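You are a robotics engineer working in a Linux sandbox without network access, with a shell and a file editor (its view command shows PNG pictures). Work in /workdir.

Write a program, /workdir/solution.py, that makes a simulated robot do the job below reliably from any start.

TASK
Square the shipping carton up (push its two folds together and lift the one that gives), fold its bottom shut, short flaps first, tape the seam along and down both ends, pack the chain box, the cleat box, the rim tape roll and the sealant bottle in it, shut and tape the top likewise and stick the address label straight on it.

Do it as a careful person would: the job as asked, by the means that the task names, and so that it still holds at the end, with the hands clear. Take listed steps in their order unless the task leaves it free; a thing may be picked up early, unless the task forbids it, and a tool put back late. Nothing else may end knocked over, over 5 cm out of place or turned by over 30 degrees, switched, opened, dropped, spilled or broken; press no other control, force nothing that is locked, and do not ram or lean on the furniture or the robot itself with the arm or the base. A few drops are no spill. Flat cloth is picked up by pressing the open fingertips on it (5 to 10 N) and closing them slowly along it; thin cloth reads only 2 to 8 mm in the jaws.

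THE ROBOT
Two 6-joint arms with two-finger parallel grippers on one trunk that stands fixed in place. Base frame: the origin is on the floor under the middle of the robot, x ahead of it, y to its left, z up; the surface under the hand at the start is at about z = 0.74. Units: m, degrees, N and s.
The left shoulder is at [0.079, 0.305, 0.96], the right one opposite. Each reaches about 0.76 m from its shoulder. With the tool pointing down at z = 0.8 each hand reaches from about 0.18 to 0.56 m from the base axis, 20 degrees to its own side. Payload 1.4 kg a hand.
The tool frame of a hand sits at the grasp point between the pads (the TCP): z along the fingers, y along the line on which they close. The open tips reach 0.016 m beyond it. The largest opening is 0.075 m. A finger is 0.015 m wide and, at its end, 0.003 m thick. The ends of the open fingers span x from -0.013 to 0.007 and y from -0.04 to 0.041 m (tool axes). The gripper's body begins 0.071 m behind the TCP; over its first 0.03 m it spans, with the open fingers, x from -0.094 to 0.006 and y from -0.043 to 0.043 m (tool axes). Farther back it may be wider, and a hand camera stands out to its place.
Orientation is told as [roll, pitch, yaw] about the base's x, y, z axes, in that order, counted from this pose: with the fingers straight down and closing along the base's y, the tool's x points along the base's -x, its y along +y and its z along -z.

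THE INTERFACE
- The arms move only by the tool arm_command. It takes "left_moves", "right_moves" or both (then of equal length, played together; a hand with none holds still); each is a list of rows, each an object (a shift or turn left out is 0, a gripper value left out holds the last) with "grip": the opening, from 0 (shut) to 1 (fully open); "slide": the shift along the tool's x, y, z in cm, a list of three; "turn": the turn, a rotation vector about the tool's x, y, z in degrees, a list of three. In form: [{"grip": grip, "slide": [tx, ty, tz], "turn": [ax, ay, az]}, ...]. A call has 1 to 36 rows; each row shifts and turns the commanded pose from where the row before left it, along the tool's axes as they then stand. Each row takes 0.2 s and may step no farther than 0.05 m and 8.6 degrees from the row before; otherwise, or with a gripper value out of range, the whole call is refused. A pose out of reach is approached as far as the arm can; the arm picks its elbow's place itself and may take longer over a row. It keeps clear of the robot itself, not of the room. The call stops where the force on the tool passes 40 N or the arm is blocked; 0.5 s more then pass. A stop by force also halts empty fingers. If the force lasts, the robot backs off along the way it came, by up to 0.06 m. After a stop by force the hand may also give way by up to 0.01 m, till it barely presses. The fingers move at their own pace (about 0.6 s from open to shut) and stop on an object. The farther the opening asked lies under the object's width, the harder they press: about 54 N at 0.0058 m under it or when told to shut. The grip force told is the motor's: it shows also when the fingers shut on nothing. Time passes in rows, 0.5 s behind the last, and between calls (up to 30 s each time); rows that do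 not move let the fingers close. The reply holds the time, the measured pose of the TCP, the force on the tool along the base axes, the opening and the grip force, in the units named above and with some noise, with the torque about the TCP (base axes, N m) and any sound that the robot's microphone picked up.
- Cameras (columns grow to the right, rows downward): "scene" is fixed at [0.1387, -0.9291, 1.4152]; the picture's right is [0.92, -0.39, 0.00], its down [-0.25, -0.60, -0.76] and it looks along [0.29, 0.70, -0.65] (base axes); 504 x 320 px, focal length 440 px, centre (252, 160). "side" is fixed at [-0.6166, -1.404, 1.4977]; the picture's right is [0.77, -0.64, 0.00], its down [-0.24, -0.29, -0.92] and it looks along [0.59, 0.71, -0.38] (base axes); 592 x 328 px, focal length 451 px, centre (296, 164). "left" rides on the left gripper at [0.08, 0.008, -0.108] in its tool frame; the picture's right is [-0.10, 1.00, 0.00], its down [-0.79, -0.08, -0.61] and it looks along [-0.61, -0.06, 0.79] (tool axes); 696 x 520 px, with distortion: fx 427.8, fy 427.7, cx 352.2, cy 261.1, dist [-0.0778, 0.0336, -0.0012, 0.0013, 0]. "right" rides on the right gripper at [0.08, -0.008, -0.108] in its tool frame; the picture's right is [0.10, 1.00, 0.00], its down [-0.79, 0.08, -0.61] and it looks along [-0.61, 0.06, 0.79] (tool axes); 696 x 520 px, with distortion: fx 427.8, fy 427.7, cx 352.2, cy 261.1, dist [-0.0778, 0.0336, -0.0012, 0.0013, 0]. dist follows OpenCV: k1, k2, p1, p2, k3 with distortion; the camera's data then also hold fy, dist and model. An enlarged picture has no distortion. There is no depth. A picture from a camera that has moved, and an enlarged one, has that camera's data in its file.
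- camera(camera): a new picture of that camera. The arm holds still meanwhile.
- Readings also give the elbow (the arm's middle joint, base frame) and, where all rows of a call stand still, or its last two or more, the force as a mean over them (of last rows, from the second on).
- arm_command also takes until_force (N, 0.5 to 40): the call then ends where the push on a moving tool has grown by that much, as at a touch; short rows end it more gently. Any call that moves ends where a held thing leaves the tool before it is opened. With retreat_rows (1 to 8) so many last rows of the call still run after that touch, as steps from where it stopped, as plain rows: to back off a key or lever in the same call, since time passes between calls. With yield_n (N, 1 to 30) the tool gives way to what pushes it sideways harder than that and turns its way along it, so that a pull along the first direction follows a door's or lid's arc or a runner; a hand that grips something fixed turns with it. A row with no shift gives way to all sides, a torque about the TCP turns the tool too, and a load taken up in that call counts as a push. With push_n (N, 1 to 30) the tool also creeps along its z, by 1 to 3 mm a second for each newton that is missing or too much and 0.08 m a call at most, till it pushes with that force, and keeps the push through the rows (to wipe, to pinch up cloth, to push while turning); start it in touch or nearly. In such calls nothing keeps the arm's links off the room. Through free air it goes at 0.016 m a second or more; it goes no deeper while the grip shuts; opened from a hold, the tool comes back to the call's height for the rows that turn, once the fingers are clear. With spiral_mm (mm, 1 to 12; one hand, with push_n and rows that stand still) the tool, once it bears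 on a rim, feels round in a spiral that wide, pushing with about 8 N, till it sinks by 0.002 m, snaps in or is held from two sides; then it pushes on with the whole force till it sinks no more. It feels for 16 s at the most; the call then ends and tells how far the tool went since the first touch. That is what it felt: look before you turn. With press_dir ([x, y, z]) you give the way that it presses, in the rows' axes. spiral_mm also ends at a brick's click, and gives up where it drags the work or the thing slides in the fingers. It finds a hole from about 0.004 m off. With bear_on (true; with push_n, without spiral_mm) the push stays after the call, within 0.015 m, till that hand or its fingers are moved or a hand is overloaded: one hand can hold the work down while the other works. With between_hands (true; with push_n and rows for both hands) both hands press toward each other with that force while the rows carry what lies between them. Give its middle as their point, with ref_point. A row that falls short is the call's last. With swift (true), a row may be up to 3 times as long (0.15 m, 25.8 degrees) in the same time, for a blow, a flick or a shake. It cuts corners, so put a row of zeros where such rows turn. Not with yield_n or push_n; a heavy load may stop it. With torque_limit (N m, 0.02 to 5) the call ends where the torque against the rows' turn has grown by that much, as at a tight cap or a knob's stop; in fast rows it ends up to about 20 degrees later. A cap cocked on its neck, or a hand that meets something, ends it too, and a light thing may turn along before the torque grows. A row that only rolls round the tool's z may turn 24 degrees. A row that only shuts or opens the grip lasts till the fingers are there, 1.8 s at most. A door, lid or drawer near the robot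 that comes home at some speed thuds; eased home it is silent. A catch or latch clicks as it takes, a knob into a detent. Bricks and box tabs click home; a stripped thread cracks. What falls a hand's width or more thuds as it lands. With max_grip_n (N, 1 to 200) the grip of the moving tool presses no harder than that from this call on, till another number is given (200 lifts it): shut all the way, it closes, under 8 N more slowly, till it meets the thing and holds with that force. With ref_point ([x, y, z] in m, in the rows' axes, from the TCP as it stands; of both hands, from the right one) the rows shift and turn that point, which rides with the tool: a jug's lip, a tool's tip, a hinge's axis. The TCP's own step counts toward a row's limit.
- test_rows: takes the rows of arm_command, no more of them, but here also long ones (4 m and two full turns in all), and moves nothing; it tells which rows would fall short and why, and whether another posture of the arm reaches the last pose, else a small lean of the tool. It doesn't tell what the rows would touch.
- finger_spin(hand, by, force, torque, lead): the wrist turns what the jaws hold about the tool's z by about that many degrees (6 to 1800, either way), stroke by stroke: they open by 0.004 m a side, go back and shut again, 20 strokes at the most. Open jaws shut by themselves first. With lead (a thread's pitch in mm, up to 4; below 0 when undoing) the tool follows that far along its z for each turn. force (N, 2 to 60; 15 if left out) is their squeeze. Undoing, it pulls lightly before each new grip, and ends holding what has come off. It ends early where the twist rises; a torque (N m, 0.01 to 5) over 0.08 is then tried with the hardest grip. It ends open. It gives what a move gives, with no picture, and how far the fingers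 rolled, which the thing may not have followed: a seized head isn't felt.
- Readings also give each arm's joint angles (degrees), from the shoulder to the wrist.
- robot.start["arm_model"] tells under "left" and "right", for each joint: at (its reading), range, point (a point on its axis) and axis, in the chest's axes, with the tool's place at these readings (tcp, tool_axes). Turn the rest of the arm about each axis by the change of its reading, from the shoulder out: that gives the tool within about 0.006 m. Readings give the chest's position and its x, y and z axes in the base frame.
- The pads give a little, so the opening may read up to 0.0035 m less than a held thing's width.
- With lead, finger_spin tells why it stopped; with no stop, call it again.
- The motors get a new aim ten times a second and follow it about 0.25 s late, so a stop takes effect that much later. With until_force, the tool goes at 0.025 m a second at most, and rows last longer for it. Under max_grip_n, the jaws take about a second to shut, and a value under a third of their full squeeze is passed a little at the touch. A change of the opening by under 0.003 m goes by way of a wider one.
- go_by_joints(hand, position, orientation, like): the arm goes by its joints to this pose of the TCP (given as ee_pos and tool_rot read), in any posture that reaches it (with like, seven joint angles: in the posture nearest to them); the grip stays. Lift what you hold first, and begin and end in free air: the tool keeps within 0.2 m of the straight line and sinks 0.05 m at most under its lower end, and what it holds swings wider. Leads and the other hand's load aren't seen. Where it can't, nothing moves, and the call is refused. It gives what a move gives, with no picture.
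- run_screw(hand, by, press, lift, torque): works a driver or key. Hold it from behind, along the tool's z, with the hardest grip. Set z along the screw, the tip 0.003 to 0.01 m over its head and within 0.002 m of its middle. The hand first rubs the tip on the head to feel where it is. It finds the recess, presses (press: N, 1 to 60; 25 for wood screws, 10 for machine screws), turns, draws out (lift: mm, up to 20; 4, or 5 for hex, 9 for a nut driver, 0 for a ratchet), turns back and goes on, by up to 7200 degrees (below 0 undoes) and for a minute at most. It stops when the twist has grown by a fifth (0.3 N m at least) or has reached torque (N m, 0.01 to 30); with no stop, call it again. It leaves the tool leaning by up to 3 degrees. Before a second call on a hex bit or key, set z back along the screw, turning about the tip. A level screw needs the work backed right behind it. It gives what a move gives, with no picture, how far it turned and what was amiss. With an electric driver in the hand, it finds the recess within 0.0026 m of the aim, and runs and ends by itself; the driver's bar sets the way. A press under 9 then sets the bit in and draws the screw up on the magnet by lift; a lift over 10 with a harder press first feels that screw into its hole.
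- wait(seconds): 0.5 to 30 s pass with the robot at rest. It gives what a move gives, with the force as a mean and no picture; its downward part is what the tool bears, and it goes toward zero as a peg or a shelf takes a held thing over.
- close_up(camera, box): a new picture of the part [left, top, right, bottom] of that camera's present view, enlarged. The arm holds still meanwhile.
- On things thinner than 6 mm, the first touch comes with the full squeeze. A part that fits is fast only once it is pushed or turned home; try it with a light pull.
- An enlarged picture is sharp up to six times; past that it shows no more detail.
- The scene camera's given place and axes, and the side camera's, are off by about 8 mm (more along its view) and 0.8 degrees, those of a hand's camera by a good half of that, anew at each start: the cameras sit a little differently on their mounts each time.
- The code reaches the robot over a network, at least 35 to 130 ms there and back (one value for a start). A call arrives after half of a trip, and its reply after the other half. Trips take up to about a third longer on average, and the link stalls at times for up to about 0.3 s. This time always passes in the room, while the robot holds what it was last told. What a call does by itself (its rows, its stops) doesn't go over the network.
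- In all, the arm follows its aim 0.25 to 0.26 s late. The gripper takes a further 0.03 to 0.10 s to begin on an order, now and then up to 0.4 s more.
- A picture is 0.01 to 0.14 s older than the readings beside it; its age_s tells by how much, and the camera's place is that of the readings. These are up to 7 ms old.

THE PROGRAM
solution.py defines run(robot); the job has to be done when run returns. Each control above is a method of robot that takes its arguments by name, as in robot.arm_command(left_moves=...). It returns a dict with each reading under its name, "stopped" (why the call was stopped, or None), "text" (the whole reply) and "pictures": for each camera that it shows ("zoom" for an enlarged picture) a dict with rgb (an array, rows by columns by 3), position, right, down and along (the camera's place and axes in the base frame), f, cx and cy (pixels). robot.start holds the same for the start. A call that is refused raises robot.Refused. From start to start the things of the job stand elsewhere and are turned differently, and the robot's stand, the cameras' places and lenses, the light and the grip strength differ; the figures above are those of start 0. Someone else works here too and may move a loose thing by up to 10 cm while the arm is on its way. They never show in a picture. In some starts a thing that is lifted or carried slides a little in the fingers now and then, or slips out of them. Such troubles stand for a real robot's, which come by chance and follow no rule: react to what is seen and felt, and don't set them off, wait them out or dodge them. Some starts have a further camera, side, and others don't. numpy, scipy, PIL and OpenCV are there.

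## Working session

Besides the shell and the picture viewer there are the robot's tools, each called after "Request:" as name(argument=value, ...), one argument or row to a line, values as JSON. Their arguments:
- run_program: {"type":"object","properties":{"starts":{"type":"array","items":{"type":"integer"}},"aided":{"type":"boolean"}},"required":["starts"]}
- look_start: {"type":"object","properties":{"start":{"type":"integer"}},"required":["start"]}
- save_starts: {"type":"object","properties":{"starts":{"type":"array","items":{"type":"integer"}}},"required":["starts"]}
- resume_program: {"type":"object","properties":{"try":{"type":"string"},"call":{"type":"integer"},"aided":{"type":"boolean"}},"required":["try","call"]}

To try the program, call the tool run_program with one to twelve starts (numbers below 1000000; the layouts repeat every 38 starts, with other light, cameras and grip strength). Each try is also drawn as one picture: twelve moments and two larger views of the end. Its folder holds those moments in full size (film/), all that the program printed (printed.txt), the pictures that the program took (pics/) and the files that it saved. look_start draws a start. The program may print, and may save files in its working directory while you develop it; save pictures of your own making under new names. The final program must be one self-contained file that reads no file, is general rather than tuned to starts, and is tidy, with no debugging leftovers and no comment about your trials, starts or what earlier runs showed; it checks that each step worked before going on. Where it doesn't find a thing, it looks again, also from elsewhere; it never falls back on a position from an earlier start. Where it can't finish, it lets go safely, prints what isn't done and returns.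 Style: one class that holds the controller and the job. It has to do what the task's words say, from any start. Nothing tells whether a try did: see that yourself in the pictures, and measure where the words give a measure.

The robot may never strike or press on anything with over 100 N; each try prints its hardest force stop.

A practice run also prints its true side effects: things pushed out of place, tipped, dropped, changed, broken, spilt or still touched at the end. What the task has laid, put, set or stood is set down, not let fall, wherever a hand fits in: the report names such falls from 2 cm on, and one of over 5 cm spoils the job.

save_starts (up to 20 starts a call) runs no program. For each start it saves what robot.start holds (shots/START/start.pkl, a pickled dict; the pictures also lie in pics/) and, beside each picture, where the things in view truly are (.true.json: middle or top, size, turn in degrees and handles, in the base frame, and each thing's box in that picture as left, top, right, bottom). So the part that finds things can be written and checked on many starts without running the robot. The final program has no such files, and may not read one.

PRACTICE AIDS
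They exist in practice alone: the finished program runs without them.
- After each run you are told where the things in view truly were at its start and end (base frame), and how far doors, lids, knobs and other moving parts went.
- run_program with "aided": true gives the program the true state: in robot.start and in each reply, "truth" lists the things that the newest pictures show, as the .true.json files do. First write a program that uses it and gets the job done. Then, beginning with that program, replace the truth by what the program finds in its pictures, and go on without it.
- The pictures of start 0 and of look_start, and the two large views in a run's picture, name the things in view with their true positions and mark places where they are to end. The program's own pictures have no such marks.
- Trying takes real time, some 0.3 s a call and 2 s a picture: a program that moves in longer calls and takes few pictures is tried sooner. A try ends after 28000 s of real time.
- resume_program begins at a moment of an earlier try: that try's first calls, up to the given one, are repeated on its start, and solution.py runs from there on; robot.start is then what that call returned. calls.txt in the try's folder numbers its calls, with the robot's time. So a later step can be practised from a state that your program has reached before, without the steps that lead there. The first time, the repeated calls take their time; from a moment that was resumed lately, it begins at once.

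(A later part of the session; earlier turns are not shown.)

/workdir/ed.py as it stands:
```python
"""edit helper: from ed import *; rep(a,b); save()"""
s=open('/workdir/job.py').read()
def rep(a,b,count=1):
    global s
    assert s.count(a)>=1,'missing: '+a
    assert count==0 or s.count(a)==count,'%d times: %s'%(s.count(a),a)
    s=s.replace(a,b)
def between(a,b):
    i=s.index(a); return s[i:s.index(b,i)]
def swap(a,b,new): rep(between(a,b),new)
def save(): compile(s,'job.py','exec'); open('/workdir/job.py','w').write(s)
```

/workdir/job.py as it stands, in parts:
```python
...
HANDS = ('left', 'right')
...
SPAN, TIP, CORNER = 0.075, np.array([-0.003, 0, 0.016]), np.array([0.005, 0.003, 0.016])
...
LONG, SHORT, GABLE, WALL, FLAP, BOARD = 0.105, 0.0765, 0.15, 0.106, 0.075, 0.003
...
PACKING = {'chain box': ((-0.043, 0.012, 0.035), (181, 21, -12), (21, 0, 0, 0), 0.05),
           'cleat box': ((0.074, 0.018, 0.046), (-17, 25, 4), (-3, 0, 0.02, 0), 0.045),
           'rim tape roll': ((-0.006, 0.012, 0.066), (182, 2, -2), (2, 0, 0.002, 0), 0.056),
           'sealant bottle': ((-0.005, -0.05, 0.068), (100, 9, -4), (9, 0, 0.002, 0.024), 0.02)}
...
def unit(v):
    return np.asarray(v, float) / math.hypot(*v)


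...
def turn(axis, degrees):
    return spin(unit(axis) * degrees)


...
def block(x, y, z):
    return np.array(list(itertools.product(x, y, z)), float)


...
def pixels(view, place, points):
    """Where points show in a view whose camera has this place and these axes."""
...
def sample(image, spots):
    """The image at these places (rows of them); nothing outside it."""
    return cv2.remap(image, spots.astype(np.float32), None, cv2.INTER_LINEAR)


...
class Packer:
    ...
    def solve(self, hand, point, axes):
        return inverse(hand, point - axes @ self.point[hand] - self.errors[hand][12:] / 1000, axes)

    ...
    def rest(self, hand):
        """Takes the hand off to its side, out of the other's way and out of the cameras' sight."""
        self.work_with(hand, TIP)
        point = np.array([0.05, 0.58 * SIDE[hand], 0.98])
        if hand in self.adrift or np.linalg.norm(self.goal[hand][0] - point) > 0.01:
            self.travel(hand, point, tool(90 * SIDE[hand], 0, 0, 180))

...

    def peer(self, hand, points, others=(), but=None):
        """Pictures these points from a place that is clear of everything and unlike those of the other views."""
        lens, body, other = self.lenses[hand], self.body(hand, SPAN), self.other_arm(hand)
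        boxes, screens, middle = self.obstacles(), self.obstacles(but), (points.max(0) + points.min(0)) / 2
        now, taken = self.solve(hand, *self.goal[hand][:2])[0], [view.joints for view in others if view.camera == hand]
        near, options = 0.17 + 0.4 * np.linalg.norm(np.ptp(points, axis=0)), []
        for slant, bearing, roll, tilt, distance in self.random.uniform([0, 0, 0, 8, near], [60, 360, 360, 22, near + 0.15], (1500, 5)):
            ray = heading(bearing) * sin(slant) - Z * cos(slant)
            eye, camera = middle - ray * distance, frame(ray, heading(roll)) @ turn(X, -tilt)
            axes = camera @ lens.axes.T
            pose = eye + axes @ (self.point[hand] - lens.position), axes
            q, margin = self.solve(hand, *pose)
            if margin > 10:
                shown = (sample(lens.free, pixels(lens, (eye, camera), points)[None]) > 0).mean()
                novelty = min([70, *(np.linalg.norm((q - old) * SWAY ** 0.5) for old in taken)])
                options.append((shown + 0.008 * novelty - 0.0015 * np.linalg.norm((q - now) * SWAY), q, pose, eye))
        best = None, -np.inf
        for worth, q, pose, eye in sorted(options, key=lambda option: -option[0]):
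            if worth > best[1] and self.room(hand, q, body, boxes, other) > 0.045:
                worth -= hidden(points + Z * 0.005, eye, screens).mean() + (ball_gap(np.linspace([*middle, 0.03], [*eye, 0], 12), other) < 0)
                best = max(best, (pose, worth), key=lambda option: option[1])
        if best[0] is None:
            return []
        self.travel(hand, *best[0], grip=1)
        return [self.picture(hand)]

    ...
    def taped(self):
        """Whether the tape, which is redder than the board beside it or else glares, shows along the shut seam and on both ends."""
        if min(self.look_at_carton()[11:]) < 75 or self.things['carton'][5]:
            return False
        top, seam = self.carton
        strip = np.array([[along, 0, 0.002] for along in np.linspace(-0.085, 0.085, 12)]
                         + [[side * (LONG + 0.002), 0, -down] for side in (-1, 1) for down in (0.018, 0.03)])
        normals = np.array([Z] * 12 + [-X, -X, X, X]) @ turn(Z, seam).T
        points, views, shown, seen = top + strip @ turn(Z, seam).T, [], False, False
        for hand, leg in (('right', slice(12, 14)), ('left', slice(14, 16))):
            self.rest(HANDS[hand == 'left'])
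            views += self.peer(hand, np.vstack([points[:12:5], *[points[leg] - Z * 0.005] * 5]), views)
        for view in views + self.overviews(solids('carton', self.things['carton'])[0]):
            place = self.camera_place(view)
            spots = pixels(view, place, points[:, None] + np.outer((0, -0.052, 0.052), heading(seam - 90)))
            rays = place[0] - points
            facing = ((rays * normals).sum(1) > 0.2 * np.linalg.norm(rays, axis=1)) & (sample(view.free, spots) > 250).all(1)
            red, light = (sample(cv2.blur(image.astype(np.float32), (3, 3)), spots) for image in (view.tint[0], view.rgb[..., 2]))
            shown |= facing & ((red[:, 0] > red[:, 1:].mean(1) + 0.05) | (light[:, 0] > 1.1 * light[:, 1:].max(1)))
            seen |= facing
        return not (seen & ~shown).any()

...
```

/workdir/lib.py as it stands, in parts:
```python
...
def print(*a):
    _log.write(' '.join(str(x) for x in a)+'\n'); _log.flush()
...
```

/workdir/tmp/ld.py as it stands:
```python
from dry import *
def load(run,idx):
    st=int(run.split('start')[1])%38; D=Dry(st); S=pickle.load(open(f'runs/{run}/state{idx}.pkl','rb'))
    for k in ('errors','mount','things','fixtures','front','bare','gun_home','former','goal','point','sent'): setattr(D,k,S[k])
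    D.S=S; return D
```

```bash
cd /workdir && cat > e1.py <<'EOF'
from ed import *
rep("def peer(self, hand, points, others=(), but=None):","def peer(self, hand, points, others=(), but=None, facing=Z):")
rep("""            q, margin = self.solve(hand, *pose)
            if margin > 10:
                shown =""","""            q, margin = self.solve(hand, *pose)
            if margin > 10 and -ray @ facing > 0.35:
                shown =""")
rep("""        for hand, leg in (('right', slice(12, 14)), ('left', slice(14, 16))):
            self.rest(HANDS[hand == 'left'])
            views += self.peer(hand, np.vstack([points[:12:5], *[points[leg] - Z * 0.005] * 5]), views)
""","""        for hand, leg in (('right', 13), ('left', 15)):
            self.rest(HANDS[hand == 'left'])
            wall = points[leg] + block([0], (-0.055, 0, 0.055), (0.01, -0.01, -0.03)) @ turn(Z, seam).T
            views += self.peer(hand, np.vstack([points[:12:5], wall]), views, facing=normals[leg])
""")
rep("(0.074, 0.018, 0.046)","(0.074, 0.018, 0.043)")
rep("(-0.006, 0.012, 0.066)","(-0.006, 0.012, 0.063)")
save()
EOF
python3 e1.py; cat > tmp/c7.py <<'EOF'
from ld import *
for run in ('079_start114','079_start128','079_start130','079_start137','079_start147','079_start149','079_start148','079_start150'):
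  out=[]
  for idx in (7,15):
    D=load(run,idx); top,seam=D.carton
    for hand in HANDS: D.rest(hand)
    strip=np.array([[along,0,0.002] for along in np.linspace(-0.085,0.085,12)]+[[side*(LONG+0.002),0,-down] for side in (-1,1) for down in (0.018,0.03)])
    normals=np.array([Z]*12+[-X,-X,X,X])@turn(Z,seam).T; points=top+strip@turn(Z,seam).T
    for hand,leg in (('right',13),('left',15)):
        D.rest(HANDS[hand=='left'])
        wall=points[leg]+block([0],(-0.055,0,0.055),(0.01,-0.01,-0.03))@turn(Z,seam).T
        v=D.peer(hand,np.vstack([points[:12:5],wall]),[],facing=normals[leg]); p,R=D.goal[hand][:2]; L=D.lenses[hand]; eye=p+R@(L.position-TIP); r=unit(eye-points[leg])
        out.append('%d %.2f shown %.2f'%(len(v),r@normals[leg],(sample(L.free,pixels(L,(eye,R@L.axes),wall)[None])>250).mean()))
  print(run,*out,sep=' | ')
EOF
./py tmp/c7.py
```

```text
079_start114 | 1 0.18 shown 1.00 | 1 0.39 shown 1.00 | 1 0.33 shown 1.00 | 1 0.40 shown 1.00
079_start128 | 1 0.22 shown 1.00 | 1 0.42 shown 1.00 | 1 0.32 shown 1.00 | 1 0.39 shown 1.00
079_start130 | 1 0.20 shown 1.00 | 1 0.41 shown 1.00 | 1 0.46 shown 1.00 | 1 0.37 shown 1.00
079_start137 | 1 0.19 shown 0.44 | 1 0.53 shown 1.00 | 1 0.46 shown 1.00 | 1 0.37 shown 1.00
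079_start147 | 1 0.17 shown 0.56 | 1 0.53 shown 1.00 | 1 0.45 shown 1.00 | 1 0.36 shown 1.00
079_start149 | 1 0.16 shown 0.89 | 1 0.34 shown 1.00 | 1 0.45 shown 1.00 | 1 0.37 shown 1.00
079_start148 | 1 0.19 shown 0.44 | 1 0.55 shown 1.00 | 1 0.18 shown 1.00 | 1 0.64 shown 1.00
079_start150 | 0 -0.28 shown 0.00 | 1 0.61 shown 1.00 | 1 0.45 shown 1.00 | 1 0.36 shown 1.00
```

```bash
cd /workdir && cat > e1.py <<'EOF'
from ed import *
rep("if margin > 10 and -ray @ facing > 0.35:","if margin > 10 and unit(eye - points[-1]) @ facing > 0.27:")
rep("np.vstack([points[:12:5], wall]), views, facing","np.vstack([points[5], wall]), views, facing")
save()
EOF
python3 e1.py; sed -i 's/points\[:12:5\],wall/points[5],wall/' tmp/c7.py; ./py tmp/c7.py
```

```text
079_start114 | 1 0.30 shown 1.00 | 1 0.47 shown 1.00 | 1 0.42 shown 1.00 | 1 0.53 shown 1.00
079_start128 | 1 0.33 shown 1.00 | 1 0.50 shown 1.00 | 1 0.41 shown 1.00 | 1 0.52 shown 1.00
079_start130 | 1 0.32 shown 1.00 | 1 0.49 shown 1.00 | 1 0.42 shown 1.00 | 1 0.54 shown 1.00
079_start137 | 1 0.26 shown 1.00 | 1 0.51 shown 1.00 | 1 0.41 shown 1.00 | 1 0.54 shown 1.00
079_start147 | 1 0.32 shown 1.00 | 1 0.40 shown 1.00 | 1 0.40 shown 1.00 | 1 0.53 shown 1.00
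079_start149 | 0 -0.25 shown 0.00 | 1 0.44 shown 1.00 | 1 0.41 shown 1.00 | 1 0.54 shown 1.00
079_start148 | 1 0.25 shown 1.00 | 1 0.43 shown 1.00 | 1 0.44 shown 1.00 | 1 0.54 shown 1.00
079_start150 | 0 -0.28 shown 0.00 | 1 0.41 shown 1.00 | 1 0.41 shown 1.00 | 1 0.54 shown 1.00
```

```bash
cd /workdir && ./py tmp/dry.py 15 24 | cut -c1-300; cp job.py tmp/job_080.py
```

```text
24 56s cpu 1346s sim lri(0.24,0.02) lse(0.24,0.12) lcl(0.31,0.28) nudge+0.03 rta0 lch(0.35,0.12) rch lcl(0.33,0.06) rcl rri rse rta0 | 
```

Request:
run_program(
  starts=[126,129,151,100,101,106,153,154,155,158,159,160],
  aided=true,
)

```text
start 126: the program ran to its end; ended at 2735 s after 1201 calls; force stops 0; side effects: none; picture: runs/080_start126/film.png
truly, at the start (base frame, m): shipping carton middle [0.417, -0.301, 0.742], turned -84.0 degrees; chain box middle [0.334, 0.182, 0.754], turned 92.0 degrees; shipping carton inside top [0.37, -0.306, 0.818], turned -84.0 degrees; cleat box middle [0.397, -0.022, 0.753], turned 18.0 degrees; rim tape roll middle [0.539, -0.018, 0.753], turned 39.0 degrees; sealant bottle middle [0.406, -0.135, 0.777], turned -2.0 degrees; address label middle [0.478, 0.15, 0.815], turned -118.0 degrees; shipping carton left bottom flap middle [0.326, -0.281, 0.748], turned to 0.0 degrees (shut 90.0, open 0.0); shipping carton front bottom flap middle [0.326, -0.311, 0.742], turned to 0.0 degrees (shut 90.0, open 0.0); shipping carton left wall middle [0.413, -0.271, 0.748], turned to 2.0 degrees (shut 90.0, open 0.0); pad pin middle [0.415, 0.298, 0.766], turned 14.0 degrees; shipping carton back bottom flap middle [0.342, -0.46, 0.751], turned to 0.0 degrees (shut 90.0, open 0.0); transport wedge middle [0.485, 0.294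, 0.779], turned -90.0 degrees; shipping carton left top flap middle [0.5, -0.262, 0.748], turned to 0.0 degrees (shut 90.0, open 0.0); shipping carton back wall middle [0.433, -0.45, 0.751], turned to 178.0 degrees (shut 90.0, open 0.0); pin board middle [0.45, 0.295, 0.754], turned -90.0 degrees
truly, at the end (base frame, m): shipping carton middle [0.444, -0.097, 0.795], turned -44.0 degrees; shipping carton inside top [0.391, -0.152, 0.748], turned -44.0 degrees; cleat box middle [0.363, -0.103, 0.76], turned -58.0 degrees; rim tape roll middle [0.405, -0.151, 0.788], turned -175.0 degrees; sealant bottle middle [0.369, -0.193, 0.78], turned -96.0 degrees; address label middle [0.416, -0.123, 0.85], turned -135.0 degrees
truly, parts that move: shipping carton left bottom flap turns from 90 (shut) to 0 (open) degrees: 0 at the start, 0 to 151.7 on the way, 89.7 at the end; shipping carton front bottom flap turns from 90 (shut) to 0 (open) degrees: 0 at the start, -2.3 to 90.4 on the way, 90 at the end; shipping carton left wall turns from 90 (shut) to 0 (open) degrees: 2 at the start, 2 to 135 on the way, 87.4 at the end; shipping carton back bottom flap turns from 90 (shut) to 0 (open) degrees: 0 at the start, -22.9 to 90.4 on the way, 90 at the end; shipping carton left top flap turns from 90 (shut) to 0 (open) degrees: 0 at the start, 0 to 152.7 on the way, 92.3 at the end; shipping carton back wall turns from 90 (shut) to 0 (open) degrees: 178 at the start, 45 to 178 on the way, 92.6 at the end; shipping carton front top flap turns from 90 (shut) to 0 (open) degrees: 0 at the start, -21.9 to 90.4 on the way, 90.4 at the end; shipping carton right bottom flap turns from 90 (shut) to 0 (open) degrees: -0 at the start, -0 to 153.1 on the way, 89.7 at the end

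start 129: the program ran to its end; ended at 1987 s after 953 calls; force stops 0; side effects: none; picture: runs/080_start129/film.png
truly, at the start (base frame, m): shipping carton middle [0.473, -0.178, 0.742], turned -61.0 degrees; chain box middle [0.462, 0.095, 0.754], turned 161.0 degrees; shipping carton inside top [0.432, -0.201, 0.818], turned -61.0 degrees; cleat box middle [0.535, 0.202, 0.753], turned 124.0 degrees; rim tape roll middle [0.592, 0.025, 0.753], turned -159.0 degrees; sealant bottle middle [0.426, 0.014, 0.777], turned -99.0 degrees; address label middle [0.69, 0.113, 0.815], turned -87.0 degrees; shipping carton left bottom flap middle [0.382, -0.195, 0.748], turned to 0.0 degrees (shut 90.0, open 0.0); shipping carton front bottom flap middle [0.394, -0.223, 0.742], turned to 0.0 degrees (shut 90.0, open 0.0); shipping carton left wall middle [0.459, -0.152, 0.748], turned to 2.0 degrees (shut 90.0, open 0.0); pad pin middle [0.515, 0.348, 0.766], turned 14.0 degrees; shipping carton back bottom flap middle [0.467, -0.354, 0.751], turned to 0.0 degrees (shut 90.0, open 0.0); shipping carton right bottom flap middle [0.485, -0.378, 0.744], turned to -0.0 degrees (shut 90.0, open 0.0); pin board middle [0.55, 0.345, 0.754], turned -90.0 degrees; transport wedge middle [0.585, 0.344, 0.779], turned -90.0 degrees; shipping carton back wall middle [0.546, -0.309, 0.751], turned to 178.0 degrees (shut 90.0, open 0.0)
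truly, at the end (base frame, m): shipping carton middle [0.458, -0.103, 0.795], turned -47.0 degrees; chain box middle [0.442, -0.178, 0.761], turned 135.0 degrees; shipping carton inside top [0.402, -0.155, 0.748], turned -47.0 degrees; cleat box middle [0.376, -0.104, 0.76], turned 117.0 degrees; rim tape roll middle [0.413, -0.15, 0.788], turned -69.0 degrees; sealant bottle middle [0.377, -0.194, 0.78], turned -49.0 degrees; address label middle [0.433, -0.135, 0.85], turned -138.0 degrees
truly, parts that move: shipping carton left bottom flap turns from 90 (shut) to 0 (open) degrees: 0 at the start, 0 to 154.7 on the way, 89.7 at the end; shipping carton front bottom flap turns from 90 (shut) to 0 (open) degrees: 0 at the start, -3.4 to 90.4 on the way, 90 at the end; shipping carton left wall turns from 90 (shut) to 0 (open) degrees: 2 at the start, 2 to 135 on the way, 87.4 at the end; shipping carton back bottom flap turns from 90 (shut) to 0 (open) degrees: 0 at the start, -23.1 to 90.4 on the way, 90 at the end; shipping carton right bottom flap turns from 90 (shut) to 0 (open) degrees: -0 at the start, -0 to 152.6 on the way, 89.7 at the end; shipping carton back wall turns from 90 (shut) to 0 (open) degrees: 178 at the start, 45 to 178 on the way, 92.6 at the end; shipping carton left top flap turns from 90 (shut) to 0 (open) degrees: 0 at the start, 0 to 154.9 on the way, 93.5 at the end; shipping carton front top flap turns from 90 (shut) to 0 (open) degrees: 0 at the start, -22 to 90.4 on the way, 89.7 at the end

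start 151: the program ran to its end; ended at 2066 s after 963 calls; force stops 0; side effects: none; picture: runs/080_start151/film.png
truly, at the start (base frame, m): shipping carton middle [0.515, -0.165, 0.742], turned -90.0 degrees; chain box middle [0.539, 0.225, 0.754], turned -13.0 degrees; shipping carton inside top [0.468, -0.165, 0.818], turned -90.0 degrees; cleat box middle [0.376, 0.013, 0.753], turned -174.0 degrees; rim tape roll middle [0.598, -0.029, 0.753], turned -8.0 degrees; sealant bottle middle [0.329, 0.147, 0.777], turned -115.0 degrees; address label middle [0.59, 0.11, 0.815], turned -90.0 degrees; shipping carton left bottom flap middle [0.428, -0.135, 0.748], turned to 0.0 degrees (shut 90.0, open 0.0); shipping carton front bottom flap middle [0.424, -0.165, 0.742], turned to 0.0 degrees (shut 90.0, open 0.0); shipping carton back bottom flap middle [0.424, -0.315, 0.751], turned to 0.0 degrees (shut 90.0, open 0.0); pad pin middle [0.465, 0.348, 0.766], turned 14.0 degrees; shipping carton left wall middle [0.515, -0.135, 0.748], turned to 2.0 degrees (shut 90.0, open 0.0); shipping carton right bottom flap middle [0.428, -0.345, 0.744], turned to -0.0 degrees (shut 90.0, open 0.0); transport wedge middle [0.535, 0.344, 0.779], turned -90.0 degrees; label feeder middle [0.616, 0.11, 0.777], turned -90.0 degrees; pin board middle [0.5, 0.345, 0.754], turned -90.0 degrees
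truly, at the end (base frame, m): shipping carton middle [0.467, -0.101, 0.795], turned -45.0 degrees; chain box middle [0.454, -0.178, 0.761], turned 137.0 degrees; shipping carton inside top [0.412, -0.155, 0.748], turned -45.0 degrees; cleat box middle [0.382, -0.102, 0.76], turned 120.0 degrees; rim tape roll middle [0.425, -0.152, 0.788], turned -154.0 degrees; sealant bottle middle [0.388, -0.198, 0.78], turned 39.0 degrees; address label middle [0.437, -0.132, 0.85], turned -137.0 degrees
truly, parts that move: shipping carton left bottom flap turns from 90 (shut) to 0 (open) degrees: 0 at the start, 0 to 155.1 on the way, 89.7 at the end; shipping carton front bottom flap turns from 90 (shut) to 0 (open) degrees: 0 at the start, -1.5 to 90.4 on the way, 90 at the end; shipping carton back bottom flap turns from 90 (shut) to 0 (open) degrees: 0 at the start, -22.6 to 90.4 on the way, 90 at the end; shipping carton left wall turns from 90 (shut) to 0 (open) degrees: 2 at the start, 2 to 135 on the way, 87.4 at the end; shipping carton right bottom flap turns from 90 (shut) to 0 (open) degrees: -0 at the start, -0 to 153 on the way, 89.7 at the end; shipping carton back wall turns from 90 (shut) to 0 (open) degrees: 178 at the start, 45 to 178 on the way, 92.6 at the end; shipping carton right wall turns from 90 (shut) to 0 (open) degrees: 2 at the start, 2 to 135 on the way, 87.4 at the end; shipping carton left top flap turns from 90 (shut) to 0 (open) degrees: 0 at the start, 0 to 154.7 on the way, 93.4 at the end

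start 100: the program ran to its end; ended at 2029 s after 953 calls; force stops 0; side effects: none; picture: runs/080_start100/film.png
truly, at the start (base frame, m): shipping carton middle [0.426, -0.169, 0.742], turned -96.0 degrees; chain box middle [0.337, 0.177, 0.754], turned 16.0 degrees; shipping carton inside top [0.379, -0.163, 0.818], turned -96.0 degrees; cleat box middle [0.427, 0.009, 0.753], turned 27.0 degrees; rim tape roll middle [0.33, 0.013, 0.753], turned 147.0 degrees; sealant bottle middle [0.274, -0.069, 0.777], turned 41.0 degrees; address label middle [0.526, 0.061, 0.815], turned -95.0 degrees; shipping carton left bottom flap middle [0.342, -0.129, 0.748], turned to 0.0 degrees (shut 90.0, open 0.0); shipping carton front bottom flap middle [0.335, -0.158, 0.742], turned to 0.0 degrees (shut 90.0, open 0.0); pad pin middle [0.415, 0.298, 0.766], turned 14.0 degrees; shipping carton back bottom flap middle [0.318, -0.307, 0.751], turned to 0.0 degrees (shut 90.0, open 0.0); label feeder middle [0.552, 0.058, 0.777], turned -95.0 degrees; shipping carton left wall middle [0.429, -0.139, 0.748], turned to 2.0 degrees (shut 90.0, open 0.0); transport wedge middle [0.485, 0.294, 0.779], turned -90.0 degrees; shipping carton right bottom flap middle [0.319, -0.338, 0.744], turned to -0.0 degrees (shut 90.0, open 0.0); pin board middle [0.45, 0.295, 0.754], turned -90.0 degrees
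truly, at the end (base frame, m): shipping carton middle [0.47, -0.104, 0.795], turned -46.0 degrees; chain box middle [0.459, -0.177, 0.761], turned 136.0 degrees; shipping carton inside top [0.415, -0.157, 0.748], turned -46.0 degrees; cleat box middle [0.388, -0.105, 0.76], turned 119.0 degrees; rim tape roll middle [0.431, -0.152, 0.788], turned -18.0 degrees; sealant bottle middle [0.39, -0.201, 0.78], turned 156.0 degrees; address label middle [0.447, -0.131, 0.85], turned -136.0 degrees
truly, parts that move: shipping carton left bottom flap turns from 90 (shut) to 0 (open) degrees: 0 at the start, 0 to 155 on the way, 89.7 at the end; shipping carton front bottom flap turns from 90 (shut) to 0 (open) degrees: 0 at the start, -2.8 to 90.4 on the way, 90 at the end; shipping carton back bottom flap turns from 90 (shut) to 0 (open) degrees: 0 at the start, -22.9 to 90.4 on the way, 90 at the end; shipping carton left wall turns from 90 (shut) to 0 (open) degrees: 2 at the start, 2 to 135 on the way, 87.4 at the end; shipping carton right bottom flap turns from 90 (shut) to 0 (open) degrees: -0 at the start, -0 to 152.9 on the way, 89.7 at the end; shipping carton back wall turns from 90 (shut) to 0 (open) degrees: 178 at the start, 45 to 178 on the way, 92.6 at the end; shipping carton right wall turns from 90 (shut) to 0 (open) degrees: 2 at the start, 2 to 135 on the way, 87.4 at the end; shipping carton left top flap turns from 90 (shut) to 0 (open) degrees: 0 at the start, 0 to 154.5 on the way, 93.3 at the end

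start 101: the program ran to its end; ended at 2034 s after 974 calls; force stops 0; side effects: pk gun is still touched; picture: runs/080_start101/film.png
truly, at the start (base frame, m): shipping carton middle [0.438, -0.292, 0.742], turned -86.0 degrees; chain box middle [0.364, 0.118, 0.754], turned 121.0 degrees; shipping carton inside top [0.391, -0.295, 0.818], turned -86.0 degrees; cleat box middle [0.442, -0.01, 0.753], turned -150.0 degrees; rim tape roll middle [0.552, -0.071, 0.753], turned 179.0 degrees; sealant bottle middle [0.354, -0.026, 0.777], turned -98.0 degrees; address label middle [0.548, 0.072, 0.815], turned -82.0 degrees; shipping carton left bottom flap middle [0.349, -0.267, 0.748], turned to 0.0 degrees (shut 90.0, open 0.0); shipping carton front bottom flap middle [0.347, -0.298, 0.742], turned to 0.0 degrees (shut 90.0, open 0.0); shipping carton left wall middle [0.436, -0.262, 0.748], turned to 2.0 degrees (shut 90.0, open 0.0); shipping carton back bottom flap middle [0.356, -0.447, 0.751], turned to 0.0 degrees (shut 90.0, open 0.0); shipping carton right bottom flap middle [0.362, -0.477, 0.744], turned to -0.0 degrees (shut 90.0, open 0.0); shipping carton back wall middle [0.447, -0.442, 0.751], turned to 178.0 degrees (shut 90.0, open 0.0); pad pin middle [0.465, 0.248, 0.766], turned 14.0 degrees; shipping carton left top flap middle [0.523, -0.257, 0.748], turned to 0.0 degrees (shut 90.0, open 0.0); pad board middle [0.5, 0.515, 0.752], turned -90.0 degrees
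truly, at the end (base frame, m): shipping carton middle [0.456, -0.098, 0.795], turned -46.0 degrees; chain box middle [0.447, -0.176, 0.761], turned -43.0 degrees; shipping carton inside top [0.4, -0.152, 0.748], turned -46.0 degrees; cleat box middle [0.375, -0.1, 0.76], turned -62.0 degrees; rim tape roll middle [0.414, -0.15, 0.788], turned -62.0 degrees; sealant bottle middle [0.376, -0.193, 0.78], turned -31.0 degrees; address label middle [0.548, 0.072, 0.815], turned -82.0 degrees; red tape gun middle [0.521, -0.676, 0.792], turned 14.0 degrees
truly, parts that move: shipping carton left bottom flap turns from 90 (shut) to 0 (open) degrees: 0 at the start, 0 to 155.4 on the way, 89.7 at the end; shipping carton front bottom flap turns from 90 (shut) to 0 (open) degrees: 0 at the start, 0 to 90.4 on the way, 90 at the end; shipping carton left wall turns from 90 (shut) to 0 (open) degrees: 2 at the start, 2 to 135 on the way, 87.4 at the end; shipping carton back bottom flap turns from 90 (shut) to 0 (open) degrees: 0 at the start, -20.6 to 90.4 on the way, 90 at the end; shipping carton right bottom flap turns from 90 (shut) to 0 (open) degrees: -0 at the start, -0 to 153.8 on the way, 89.7 at the end; shipping carton back wall turns from 90 (shut) to 0 (open) degrees: 178 at the start, 45 to 178 on the way, 92.6 at the end; shipping carton left top flap turns from 90 (shut) to 0 (open) degrees: 0 at the start, 0 to 154.7 on the way, 93.5 at the end; shipping carton front top flap turns from 90 (shut) to 0 (open) degrees: 0 at the start, -22.9 to 90.4 on the way, 53.1 at the end

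start 106: the program ran to its end; ended at 1870 s after 877 calls; force stops 0; side effects: rim tape roll was let fall 2 cm into its place; picture: runs/080_start106/film.png
truly, at the start (base frame, m): shipping carton middle [0.425, -0.241, 0.742], turned -84.0 degrees; chain box middle [0.462, 0.154, 0.754], turned -14.0 degrees; shipping carton inside top [0.379, -0.245, 0.818], turned -84.0 degrees; cleat box middle [0.366, -0.028, 0.753], turned 39.0 degrees; rim tape roll middle [0.493, -0.028, 0.753], turned -33.0 degrees; sealant bottle middle [0.517, 0.239, 0.777], turned -24.0 degrees; address label middle [0.625, 0.093, 0.815], turned -106.0 degrees; shipping carton left bottom flap middle [0.335, -0.219, 0.748], turned to 0.0 degrees (shut 90.0, open 0.0); shipping carton front bottom flap middle [0.335, -0.25, 0.742], turned to 0.0 degrees (shut 90.0, open 0.0); shipping carton left wall middle [0.422, -0.211, 0.748], turned to 2.0 degrees (shut 90.0, open 0.0); shipping carton back bottom flap middle [0.349, -0.399, 0.751], turned to 0.0 degrees (shut 90.0, open 0.0); shipping carton back wall middle [0.44, -0.39, 0.751], turned to 178.0 degrees (shut 90.0, open 0.0); pad pin middle [0.465, 0.348, 0.766], turned 14.0 degrees; shipping carton left top flap middle [0.509, -0.202, 0.748], turned to 0.0 degrees (shut 90.0, open 0.0); shipping carton right bottom flap middle [0.356, -0.429, 0.744], turned to -0.0 degrees (shut 90.0, open 0.0); shipping carton front top flap middle [0.516, -0.232, 0.742], turned to 0.0 degrees (shut 90.0, open 0.0)
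truly, at the end (base frame, m): shipping carton middle [0.461, -0.101, 0.795], turned -45.0 degrees; chain box middle [0.452, -0.174, 0.761], turned 139.0 degrees; shipping carton inside top [0.406, -0.155, 0.748], turned -45.0 degrees; cleat box middle [0.38, -0.103, 0.76], turned 120.0 degrees; rim tape roll middle [0.421, -0.154, 0.788], turned 178.0 degrees; sealant bottle middle [0.385, -0.198, 0.78], turned 130.0 degrees; address label middle [0.437, -0.132, 0.85], turned -135.0 degrees
truly, parts that move: shipping carton left bottom flap turns from 90 (shut) to 0 (open) degrees: 0 at the start, 0 to 155 on the way, 89.7 at the end; shipping carton front bottom flap turns from 90 (shut) to 0 (open) degrees: 0 at the start, -1.8 to 90.4 on the way, 90 at the end; shipping carton left wall turns from 90 (shut) to 0 (open) degrees: 2 at the start, 2 to 135 on the way, 87.4 at the end; shipping carton back bottom flap turns from 90 (shut) to 0 (open) degrees: 0 at the start, -21.5 to 90.4 on the way, 90 at the end; shipping carton back wall turns from 90 (shut) to 0 (open) degrees: 178 at the start, 45 to 178 on the way, 92.6 at the end; shipping carton left top flap turns from 90 (shut) to 0 (open) degrees: 0 at the start, 0 to 155.6 on the way, 94 at the end; shipping carton right bottom flap turns from 90 (shut) to 0 (open) degrees: -0 at the start, -0 to 154.2 on the way, 89.7 at the end; shipping carton front top flap turns from 90 (shut) to 0 (open) degrees: 0 at the start, -22.7 to 90.4 on the way, 90.4 at the end

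start 153: the program ran to its end; ended at 1885 s after 861 calls; force stops 0; side effects: rim tape roll was let fall 2 cm into its place; picture: runs/080_start153/film.png
truly, at the start (base frame, m): shipping carton middle [0.395, -0.124, 0.742], turned -103.0 degrees; chain box middle [0.446, 0.257, 0.754], turned -17.0 degrees; shipping carton inside top [0.349, -0.114, 0.818], turned -103.0 degrees; cleat box middle [0.333, 0.089, 0.753], turned 171.0 degrees; rim tape roll middle [0.503, 0.022, 0.753], turned 55.0 degrees; sealant bottle middle [0.414, 0.034, 0.777], turned 6.0 degrees; address label middle [0.602, 0.159, 0.815], turned -106.0 degrees; shipping carton back bottom flap middle [0.273, -0.25, 0.751], turned to 0.0 degrees (shut 90.0, open 0.0); shipping carton front bottom flap middle [0.306, -0.104, 0.742], turned to 0.0 degrees (shut 90.0, open 0.0); shipping carton left bottom flap middle [0.316, -0.076, 0.748], turned to 0.0 degrees (shut 90.0, open 0.0); shipping carton back wall middle [0.362, -0.27, 0.751], turned to 178.0 degrees (shut 90.0, open 0.0); shipping carton right bottom flap middle [0.27, -0.281, 0.744], turned to -0.0 degrees (shut 90.0, open 0.0); shipping carton left wall middle [0.402, -0.095, 0.748], turned to 2.0 degrees (shut 90.0, open 0.0); shipping carton right wall middle [0.356, -0.3, 0.744], turned to 2.0 degrees (shut 90.0, open 0.0); shipping carton back top flap middle [0.451, -0.29, 0.751], turned to 0.0 degrees (shut 90.0, open 0.0); shipping carton front top flap middle [0.484, -0.144, 0.742], turned to 0.0 degrees (shut 90.0, open 0.0)
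truly, at the end (base frame, m): shipping carton middle [0.467, -0.101, 0.795], turned -45.0 degrees; chain box middle [0.453, -0.181, 0.761], turned -42.0 degrees; shipping carton inside top [0.413, -0.154, 0.748], turned -45.0 degrees; cleat box middle [0.382, -0.101, 0.76], turned 120.0 degrees; rim tape roll middle [0.425, -0.152, 0.788], turned -65.0 degrees; sealant bottle middle [0.385, -0.2, 0.78], turned -61.0 degrees; address label middle [0.44, -0.132, 0.85], turned -135.0 degrees
truly, parts that move: shipping carton back bottom flap turns from 90 (shut) to 0 (open) degrees: 0 at the start, -21.1 to 90.4 on the way, 90 at the end; shipping carton front bottom flap turns from 90 (shut) to 0 (open) degrees: 0 at the start, -2.9 to 90.4 on the way, 90 at the end; shipping carton left bottom flap turns from 90 (shut) to 0 (open) degrees: 0 at the start, 0 to 154.1 on the way, 89.7 at the end; shipping carton back wall turns from 90 (shut) to 0 (open) degrees: 178 at the start, 45 to 178 on the way, 92.5 at the end; shipping carton right bottom flap turns from 90 (shut) to 0 (open) degrees: -0 at the start, -0 to 154.7 on the way, 89.7 at the end; shipping carton left wall turns from 90 (shut) to 0 (open) degrees: 2 at the start, 2 to 135 on the way, 87.5 at the end; shipping carton right wall turns from 90 (shut) to 0 (open) degrees: 2 at the start, 2 to 135 on the way, 87.5 at the end; shipping carton back top flap turns from 90 (shut) to 0 (open) degrees: 0 at the start, 0 to 90.4 on the way, 90 at the end

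start 154: the program ran to its end; ended at 1955 s after 880 calls; force stops 0; side effects: none; picture: runs/080_start154/film.png
truly, at the start (base frame, m): shipping carton middle [0.458, -0.077, 0.742], turned -105.0 degrees; chain box middle [0.48, 0.33, 0.754], turned 11.0 degrees; shipping carton inside top [0.413, -0.065, 0.818], turned -105.0 degrees; cleat box middle [0.442, 0.234, 0.753], turned 80.0 degrees; rim tape roll middle [0.315, 0.262, 0.753], turned 127.0 degrees; sealant bottle middle [0.494, 0.08, 0.777], turned 80.0 degrees; address label middle [0.54, 0.21, 0.815], turned -90.0 degrees; shipping carton front bottom flap middle [0.37, -0.054, 0.742], turned to 0.0 degrees (shut 90.0, open 0.0); shipping carton left bottom flap middle [0.381, -0.025, 0.748], turned to 0.0 degrees (shut 90.0, open 0.0); shipping carton back bottom flap middle [0.332, -0.199, 0.751], turned to 0.0 degrees (shut 90.0, open 0.0); shipping carton right bottom flap middle [0.329, -0.229, 0.744], turned to -0.0 degrees (shut 90.0, open 0.0); shipping carton left wall middle [0.466, -0.047, 0.748], turned to 2.0 degrees (shut 90.0, open 0.0); shipping carton back wall middle [0.421, -0.222, 0.751], turned to 178.0 degrees (shut 90.0, open 0.0); pad pin middle [0.415, 0.448, 0.766], turned 14.0 degrees; shipping carton right wall middle [0.413, -0.251, 0.744], turned to 2.0 degrees (shut 90.0, open 0.0); transport wedge middle [0.485, 0.444, 0.779], turned -90.0 degrees
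truly, at the end (base frame, m): shipping carton middle [0.464, -0.108, 0.795], turned -46.0 degrees; chain box middle [0.45, -0.184, 0.761], turned 136.0 degrees; shipping carton inside top [0.408, -0.161, 0.748], turned -46.0 degrees; cleat box middle [0.378, -0.113, 0.76], turned 120.0 degrees; sealant bottle middle [0.381, -0.205, 0.78], turned -52.0 degrees; address label middle [0.436, -0.141, 0.85], turned -136.0 degrees
truly, parts that move: shipping carton front bottom flap turns from 90 (shut) to 0 (open) degrees: 0 at the start, -3.5 to 90.4 on the way, 90 at the end; shipping carton left bottom flap turns from 90 (shut) to 0 (open) degrees: 0 at the start, 0 to 154.4 on the way, 89.7 at the end; shipping carton back bottom flap turns from 90 (shut) to 0 (open) degrees: 0 at the start, -21.9 to 90.4 on the way, 90 at the end; shipping carton right bottom flap turns from 90 (shut) to 0 (open) degrees: -0 at the start, -0 to 154 on the way, 89.7 at the end; shipping carton left wall turns from 90 (shut) to 0 (open) degrees: 2 at the start, 2 to 135 on the way, 87.6 at the end; shipping carton back wall turns from 90 (shut) to 0 (open) degrees: 178 at the start, 45 to 178 on the way, 92.4 at the end; shipping carton right wall turns from 90 (shut) to 0 (open) degrees: 2 at the start, 2 to 135 on the way, 87.6 at the end; shipping carton left top flap turns from 90 (shut) to 0 (open) degrees: 0 at the start, 0 to 155.9 on the way, 94 at the end

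start 155: the program ran to its end; ended at 1859 s after 855 calls; force stops 0; side effects: none; picture: runs/080_start155/film.png
truly, at the start (base frame, m): shipping carton middle [0.473, -0.171, 0.742], turned -99.0 degrees; chain box middle [0.42, 0.273, 0.754], turned 143.0 degrees; shipping carton inside top [0.426, -0.164, 0.818], turned -99.0 degrees; cleat box middle [0.412, 0.083, 0.753], turned 111.0 degrees; rim tape roll middle [0.528, 0.127, 0.753], turned -80.0 degrees; sealant bottle middle [0.615, 0.271, 0.777], turned 111.0 degrees; address label middle [0.637, 0.164, 0.815], turned -114.0 degrees; shipping carton left bottom flap middle [0.391, -0.129, 0.748], turned to 0.0 degrees (shut 90.0, open 0.0); shipping carton front bottom flap middle [0.383, -0.158, 0.742], turned to 0.0 degrees (shut 90.0, open 0.0); shipping carton left wall middle [0.477, -0.142, 0.748], turned to 2.0 degrees (shut 90.0, open 0.0); shipping carton back bottom flap middle [0.36, -0.306, 0.751], turned to 0.0 degrees (shut 90.0, open 0.0); shipping carton right bottom flap middle [0.36, -0.336, 0.744], turned to -0.0 degrees (shut 90.0, open 0.0); shipping carton back wall middle [0.451, -0.32, 0.751], turned to 178.0 degrees (shut 90.0, open 0.0); shipping carton left top flap middle [0.564, -0.155, 0.748], turned to 0.0 degrees (shut 90.0, open 0.0); shipping carton front top flap middle [0.563, -0.185, 0.742], turned to 0.0 degrees (shut 90.0, open 0.0); shipping carton right wall middle [0.446, -0.35, 0.744], turned to 2.0 degrees (shut 90.0, open 0.0)
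truly, at the end (base frame, m): shipping carton middle [0.466, -0.096, 0.795], turned -46.0 degrees; chain box middle [0.457, -0.174, 0.761], turned -44.0 degrees; shipping carton inside top [0.411, -0.149, 0.748], turned -46.0 degrees; cleat box middle [0.384, -0.1, 0.76], turned 119.0 degrees; rim tape roll middle [0.425, -0.148, 0.788], turned 175.0 degrees; sealant bottle middle [0.387, -0.191, 0.78], turned -57.0 degrees; address label middle [0.439, -0.12, 0.85], turned -136.0 degrees
truly, parts that move: shipping carton left bottom flap turns from 90 (shut) to 0 (open) degrees: 0 at the start, 0 to 154.2 on the way, 89.7 at the end; shipping carton front bottom flap turns from 90 (shut) to 0 (open) degrees: 0 at the start, -2.2 to 90.4 on the way, 90 at the end; shipping carton left wall turns from 90 (shut) to 0 (open) degrees: 2 at the start, 2 to 135 on the way, 87.5 at the end; shipping carton back bottom flap turns from 90 (shut) to 0 (open) degrees: 0 at the start, -21.8 to 90.4 on the way, 90 at the end; shipping carton right bottom flap turns from 90 (shut) to 0 (open) degrees: -0 at the start, -0 to 154.3 on the way, 89.7 at the end; shipping carton back wall turns from 90 (shut) to 0 (open) degrees: 178 at the start, 45 to 178 on the way, 92.5 at the end; shipping carton left top flap turns from 90 (shut) to 0 (open) degrees: 0 at the start, 0 to 155.2 on the way, 93.8 at the end; shipping carton front top flap turns from 90 (shut) to 0 (open) degrees: 0 at the start, -22.1 to 90.4 on the way, 90.4 at the end

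start 158: the program ran to its end; ended at 2034 s after 908 calls; force stops 0; side effects: rim tape roll was let fall 2 cm into its place; picture: runs/080_start158/film.png
truly, at the start (base frame, m): shipping carton middle [0.441, -0.19, 0.742], turned -87.0 degrees; chain box middle [0.404, 0.207, 0.754], turned -176.0 degrees; shipping carton inside top [0.394, -0.193, 0.818], turned -87.0 degrees; cleat box middle [0.367, 0.125, 0.753], turned 5.0 degrees; rim tape roll middle [0.354, 0.022, 0.753], turned -43.0 degrees; sealant bottle middle [0.281, 0.171, 0.777], turned 57.0 degrees; address label middle [0.557, 0.165, 0.815], turned -118.0 degrees; shipping carton left bottom flap middle [0.352, -0.165, 0.748], turned to 0.0 degrees (shut 90.0, open 0.0); shipping carton front bottom flap middle [0.35, -0.195, 0.742], turned to 0.0 degrees (shut 90.0, open 0.0); shipping carton left wall middle [0.439, -0.16, 0.748], turned to 2.0 degrees (shut 90.0, open 0.0); pad pin middle [0.415, 0.349, 0.766], turned 14.0 degrees; shipping carton back bottom flap middle [0.357, -0.345, 0.751], turned to 0.0 degrees (shut 90.0, open 0.0); transport wedge middle [0.485, 0.344, 0.779], turned -90.0 degrees; pin board middle [0.45, 0.345, 0.754], turned -90.0 degrees; shipping carton right bottom flap middle [0.362, -0.374, 0.744], turned to -0.0 degrees (shut 90.0, open 0.0); shipping carton left top flap middle [0.527, -0.156, 0.748], turned to 0.0 degrees (shut 90.0, open 0.0)
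truly, at the end (base frame, m): shipping carton middle [0.455, -0.109, 0.795], turned -44.0 degrees; chain box middle [0.443, -0.189, 0.761], turned 139.0 degrees; shipping carton inside top [0.401, -0.164, 0.748], turned -44.0 degrees; cleat box middle [0.371, -0.112, 0.76], turned -60.0 degrees; rim tape roll middle [0.413, -0.162, 0.788], turned -116.0 degrees; address label middle [0.427, -0.141, 0.85], turned -135.0 degrees
truly, parts that move: shipping carton left bottom flap turns from 90 (shut) to 0 (open) degrees: 0 at the start, 0 to 153 on the way, 89.7 at the end; shipping carton front bottom flap turns from 90 (shut) to 0 (open) degrees: 0 at the start, -3.2 to 90.4 on the way, 90 at the end; shipping carton left wall turns from 90 (shut) to 0 (open) degrees: 2 at the start, 2 to 135 on the way, 87.4 at the end; shipping carton back bottom flap turns from 90 (shut) to 0 (open) degrees: 0 at the start, -21.3 to 90.4 on the way, 90 at the end; shipping carton right bottom flap turns from 90 (shut) to 0 (open) degrees: -0 at the start, -0 to 153.1 on the way, 89.7 at the end; shipping carton left top flap turns from 90 (shut) to 0 (open) degrees: 0 at the start, 0 to 155.1 on the way, 93.7 at the end; shipping carton back wall turns from 90 (shut) to 0 (open) degrees: 178 at the start, 45 to 178 on the way, 92.6 at the end; shipping carton front top flap turns from 90 (shut) to 0 (open) degrees: 0 at the start, -21.7 to 90.4 on the way, 90.4 at the end

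start 159: the program ran to its end; ended at 1860 s after 868 calls; force stops 0; side effects: none; picture: runs/080_start159/film.png
truly, at the start (base frame, m): shipping carton middle [0.473, -0.26, 0.742], turned -95.0 degrees; chain box middle [0.376, 0.187, 0.754], turned -97.0 degrees; shipping carton inside top [0.426, -0.256, 0.818], turned -95.0 degrees; cleat box middle [0.431, -0.006, 0.753], turned 154.0 degrees; rim tape roll middle [0.473, 0.115, 0.753], turned -44.0 degrees; sealant bottle middle [0.5, -0.091, 0.777], turned 159.0 degrees; address label middle [0.593, -0.004, 0.815], turned -89.0 degrees; shipping carton left bottom flap middle [0.389, -0.222, 0.748], turned to 0.0 degrees (shut 90.0, open 0.0); shipping carton front bottom flap middle [0.382, -0.252, 0.742], turned to 0.0 degrees (shut 90.0, open 0.0); shipping carton back bottom flap middle [0.369, -0.401, 0.751], turned to 0.0 degrees (shut 90.0, open 0.0); pad pin middle [0.465, 0.298, 0.766], turned 14.0 degrees; shipping carton left wall middle [0.476, -0.23, 0.748], turned to 2.0 degrees (shut 90.0, open 0.0); shipping carton right bottom flap middle [0.37, -0.432, 0.744], turned to -0.0 degrees (shut 90.0, open 0.0); shipping carton back wall middle [0.46, -0.409, 0.751], turned to 178.0 degrees (shut 90.0, open 0.0); transport wedge middle [0.535, 0.294, 0.779], turned -90.0 degrees; pin board middle [0.5, 0.295, 0.754], turned -90.0 degrees
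truly, at the end (base frame, m): shipping carton middle [0.464, -0.099, 0.795], turned -45.0 degrees; chain box middle [0.457, -0.172, 0.761], turned 140.0 degrees; shipping carton inside top [0.41, -0.154, 0.748], turned -45.0 degrees; cleat box middle [0.384, -0.103, 0.76], turned 121.0 degrees; rim tape roll middle [0.428, -0.147, 0.788], turned 63.0 degrees; sealant bottle middle [0.389, -0.198, 0.78], turned -55.0 degrees; address label middle [0.439, -0.131, 0.85], turned -135.0 degrees
truly, parts that move: shipping carton left bottom flap turns from 90 (shut) to 0 (open) degrees: 0 at the start, 0 to 155.1 on the way, 89.7 at the end; shipping carton front bottom flap turns from 90 (shut) to 0 (open) degrees: 0 at the start, 0 to 90.4 on the way, 90 at the end; shipping carton back bottom flap turns from 90 (shut) to 0 (open) degrees: 0 at the start, -29 to 90.4 on the way, 90 at the end; shipping carton left wall turns from 90 (shut) to 0 (open) degrees: 2 at the start, 2 to 135 on the way, 87.5 at the end; shipping carton right bottom flap turns from 90 (shut) to 0 (open) degrees: -0 at the start, -0 to 153.9 on the way, 89.7 at the end; shipping carton back wall turns from 90 (shut) to 0 (open) degrees: 178 at the start, 45 to 178 on the way, 92.5 at the end; shipping carton right wall turns from 90 (shut) to 0 (open) degrees: 2 at the start, 2 to 135 on the way, 87.5 at the end; shipping carton left top flap turns from 90 (shut) to 0 (open) degrees: 0 at the start, 0 to 154.7 on the way, 93.4 at the end

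start 160: the program ran to its end; ended at 1809 s after 857 calls; force stops 0; side effects: none; picture: runs/080_start160/film.png
truly, at the start (base frame, m): shipping carton middle [0.521, -0.163, 0.742], turned -109.0 degrees; chain box middle [0.585, 0.161, 0.754], turned -153.0 degrees; shipping carton inside top [0.477, -0.148, 0.818], turned -109.0 degrees; cleat box middle [0.575, 0.282, 0.753], turned -98.0 degrees; rim tape roll middle [0.575, 0.038, 0.753], turned 7.0 degrees; sealant bottle middle [0.431, 0.017, 0.777], turned -101.0 degrees; address label middle [0.715, 0.129, 0.815], turned -83.0 degrees; shipping carton back bottom flap middle [0.387, -0.276, 0.751], turned to 0.0 degrees (shut 90.0, open 0.0); shipping carton front bottom flap middle [0.435, -0.134, 0.742], turned to 0.0 degrees (shut 90.0, open 0.0); shipping carton left bottom flap middle [0.448, -0.107, 0.748], turned to 0.0 degrees (shut 90.0, open 0.0); shipping carton right bottom flap middle [0.38, -0.306, 0.744], turned to -0.0 degrees (shut 90.0, open 0.0); pad pin middle [0.515, 0.398, 0.766], turned 14.0 degrees; shipping carton back wall middle [0.473, -0.305, 0.751], turned to 178.0 degrees (shut 90.0, open 0.0); shipping carton left wall middle [0.531, -0.135, 0.748], turned to 2.0 degrees (shut 90.0, open 0.0); shipping carton right wall middle [0.463, -0.334, 0.744], turned to 2.0 degrees (shut 90.0, open 0.0); pin board middle [0.55, 0.395, 0.754], turned -90.0 degrees
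truly, at the end (base frame, m): shipping carton middle [0.469, -0.1, 0.795], turned -46.0 degrees; chain box middle [0.46, -0.174, 0.761], turned 137.0 degrees; shipping carton inside top [0.414, -0.153, 0.748], turned -46.0 degrees; cleat box middle [0.388, -0.097, 0.76], turned -61.0 degrees; rim tape roll middle [0.431, -0.148, 0.788], turned -51.0 degrees; sealant bottle middle [0.391, -0.193, 0.78], turned -51.0 degrees; address label middle [0.442, -0.127, 0.85], turned -136.0 degrees
truly, parts that move: shipping carton back bottom flap turns from 90 (shut) to 0 (open) degrees: 0 at the start, -22.5 to 90.4 on the way, 90 at the end; shipping carton front bottom flap turns from 90 (shut) to 0 (open) degrees: 0 at the start, -4.3 to 90.4 on the way, 90 at the end; shipping carton left bottom flap turns from 90 (shut) to 0 (open) degrees: 0 at the start, 0 to 153.9 on the way, 89.7 at the end; shipping carton right bottom flap turns from 90 (shut) to 0 (open) degrees: -0 at the start, -0 to 154.1 on the way, 89.7 at the end; shipping carton back wall turns from 90 (shut) to 0 (open) degrees: 178 at the start, 45 to 178 on the way, 92.6 at the end; shipping carton left wall turns from 90 (shut) to 0 (open) degrees: 2 at the start, 2 to 135 on the way, 87.4 at the end; shipping carton right wall turns from 90 (shut) to 0 (open) degrees: 2 at the start, 2 to 135 on the way, 87.4 at the end; shipping carton back top flap turns from 90 (shut) to 0 (open) degrees: 0 at the start, 0 to 90.4 on the way, 89.8 at the end
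```

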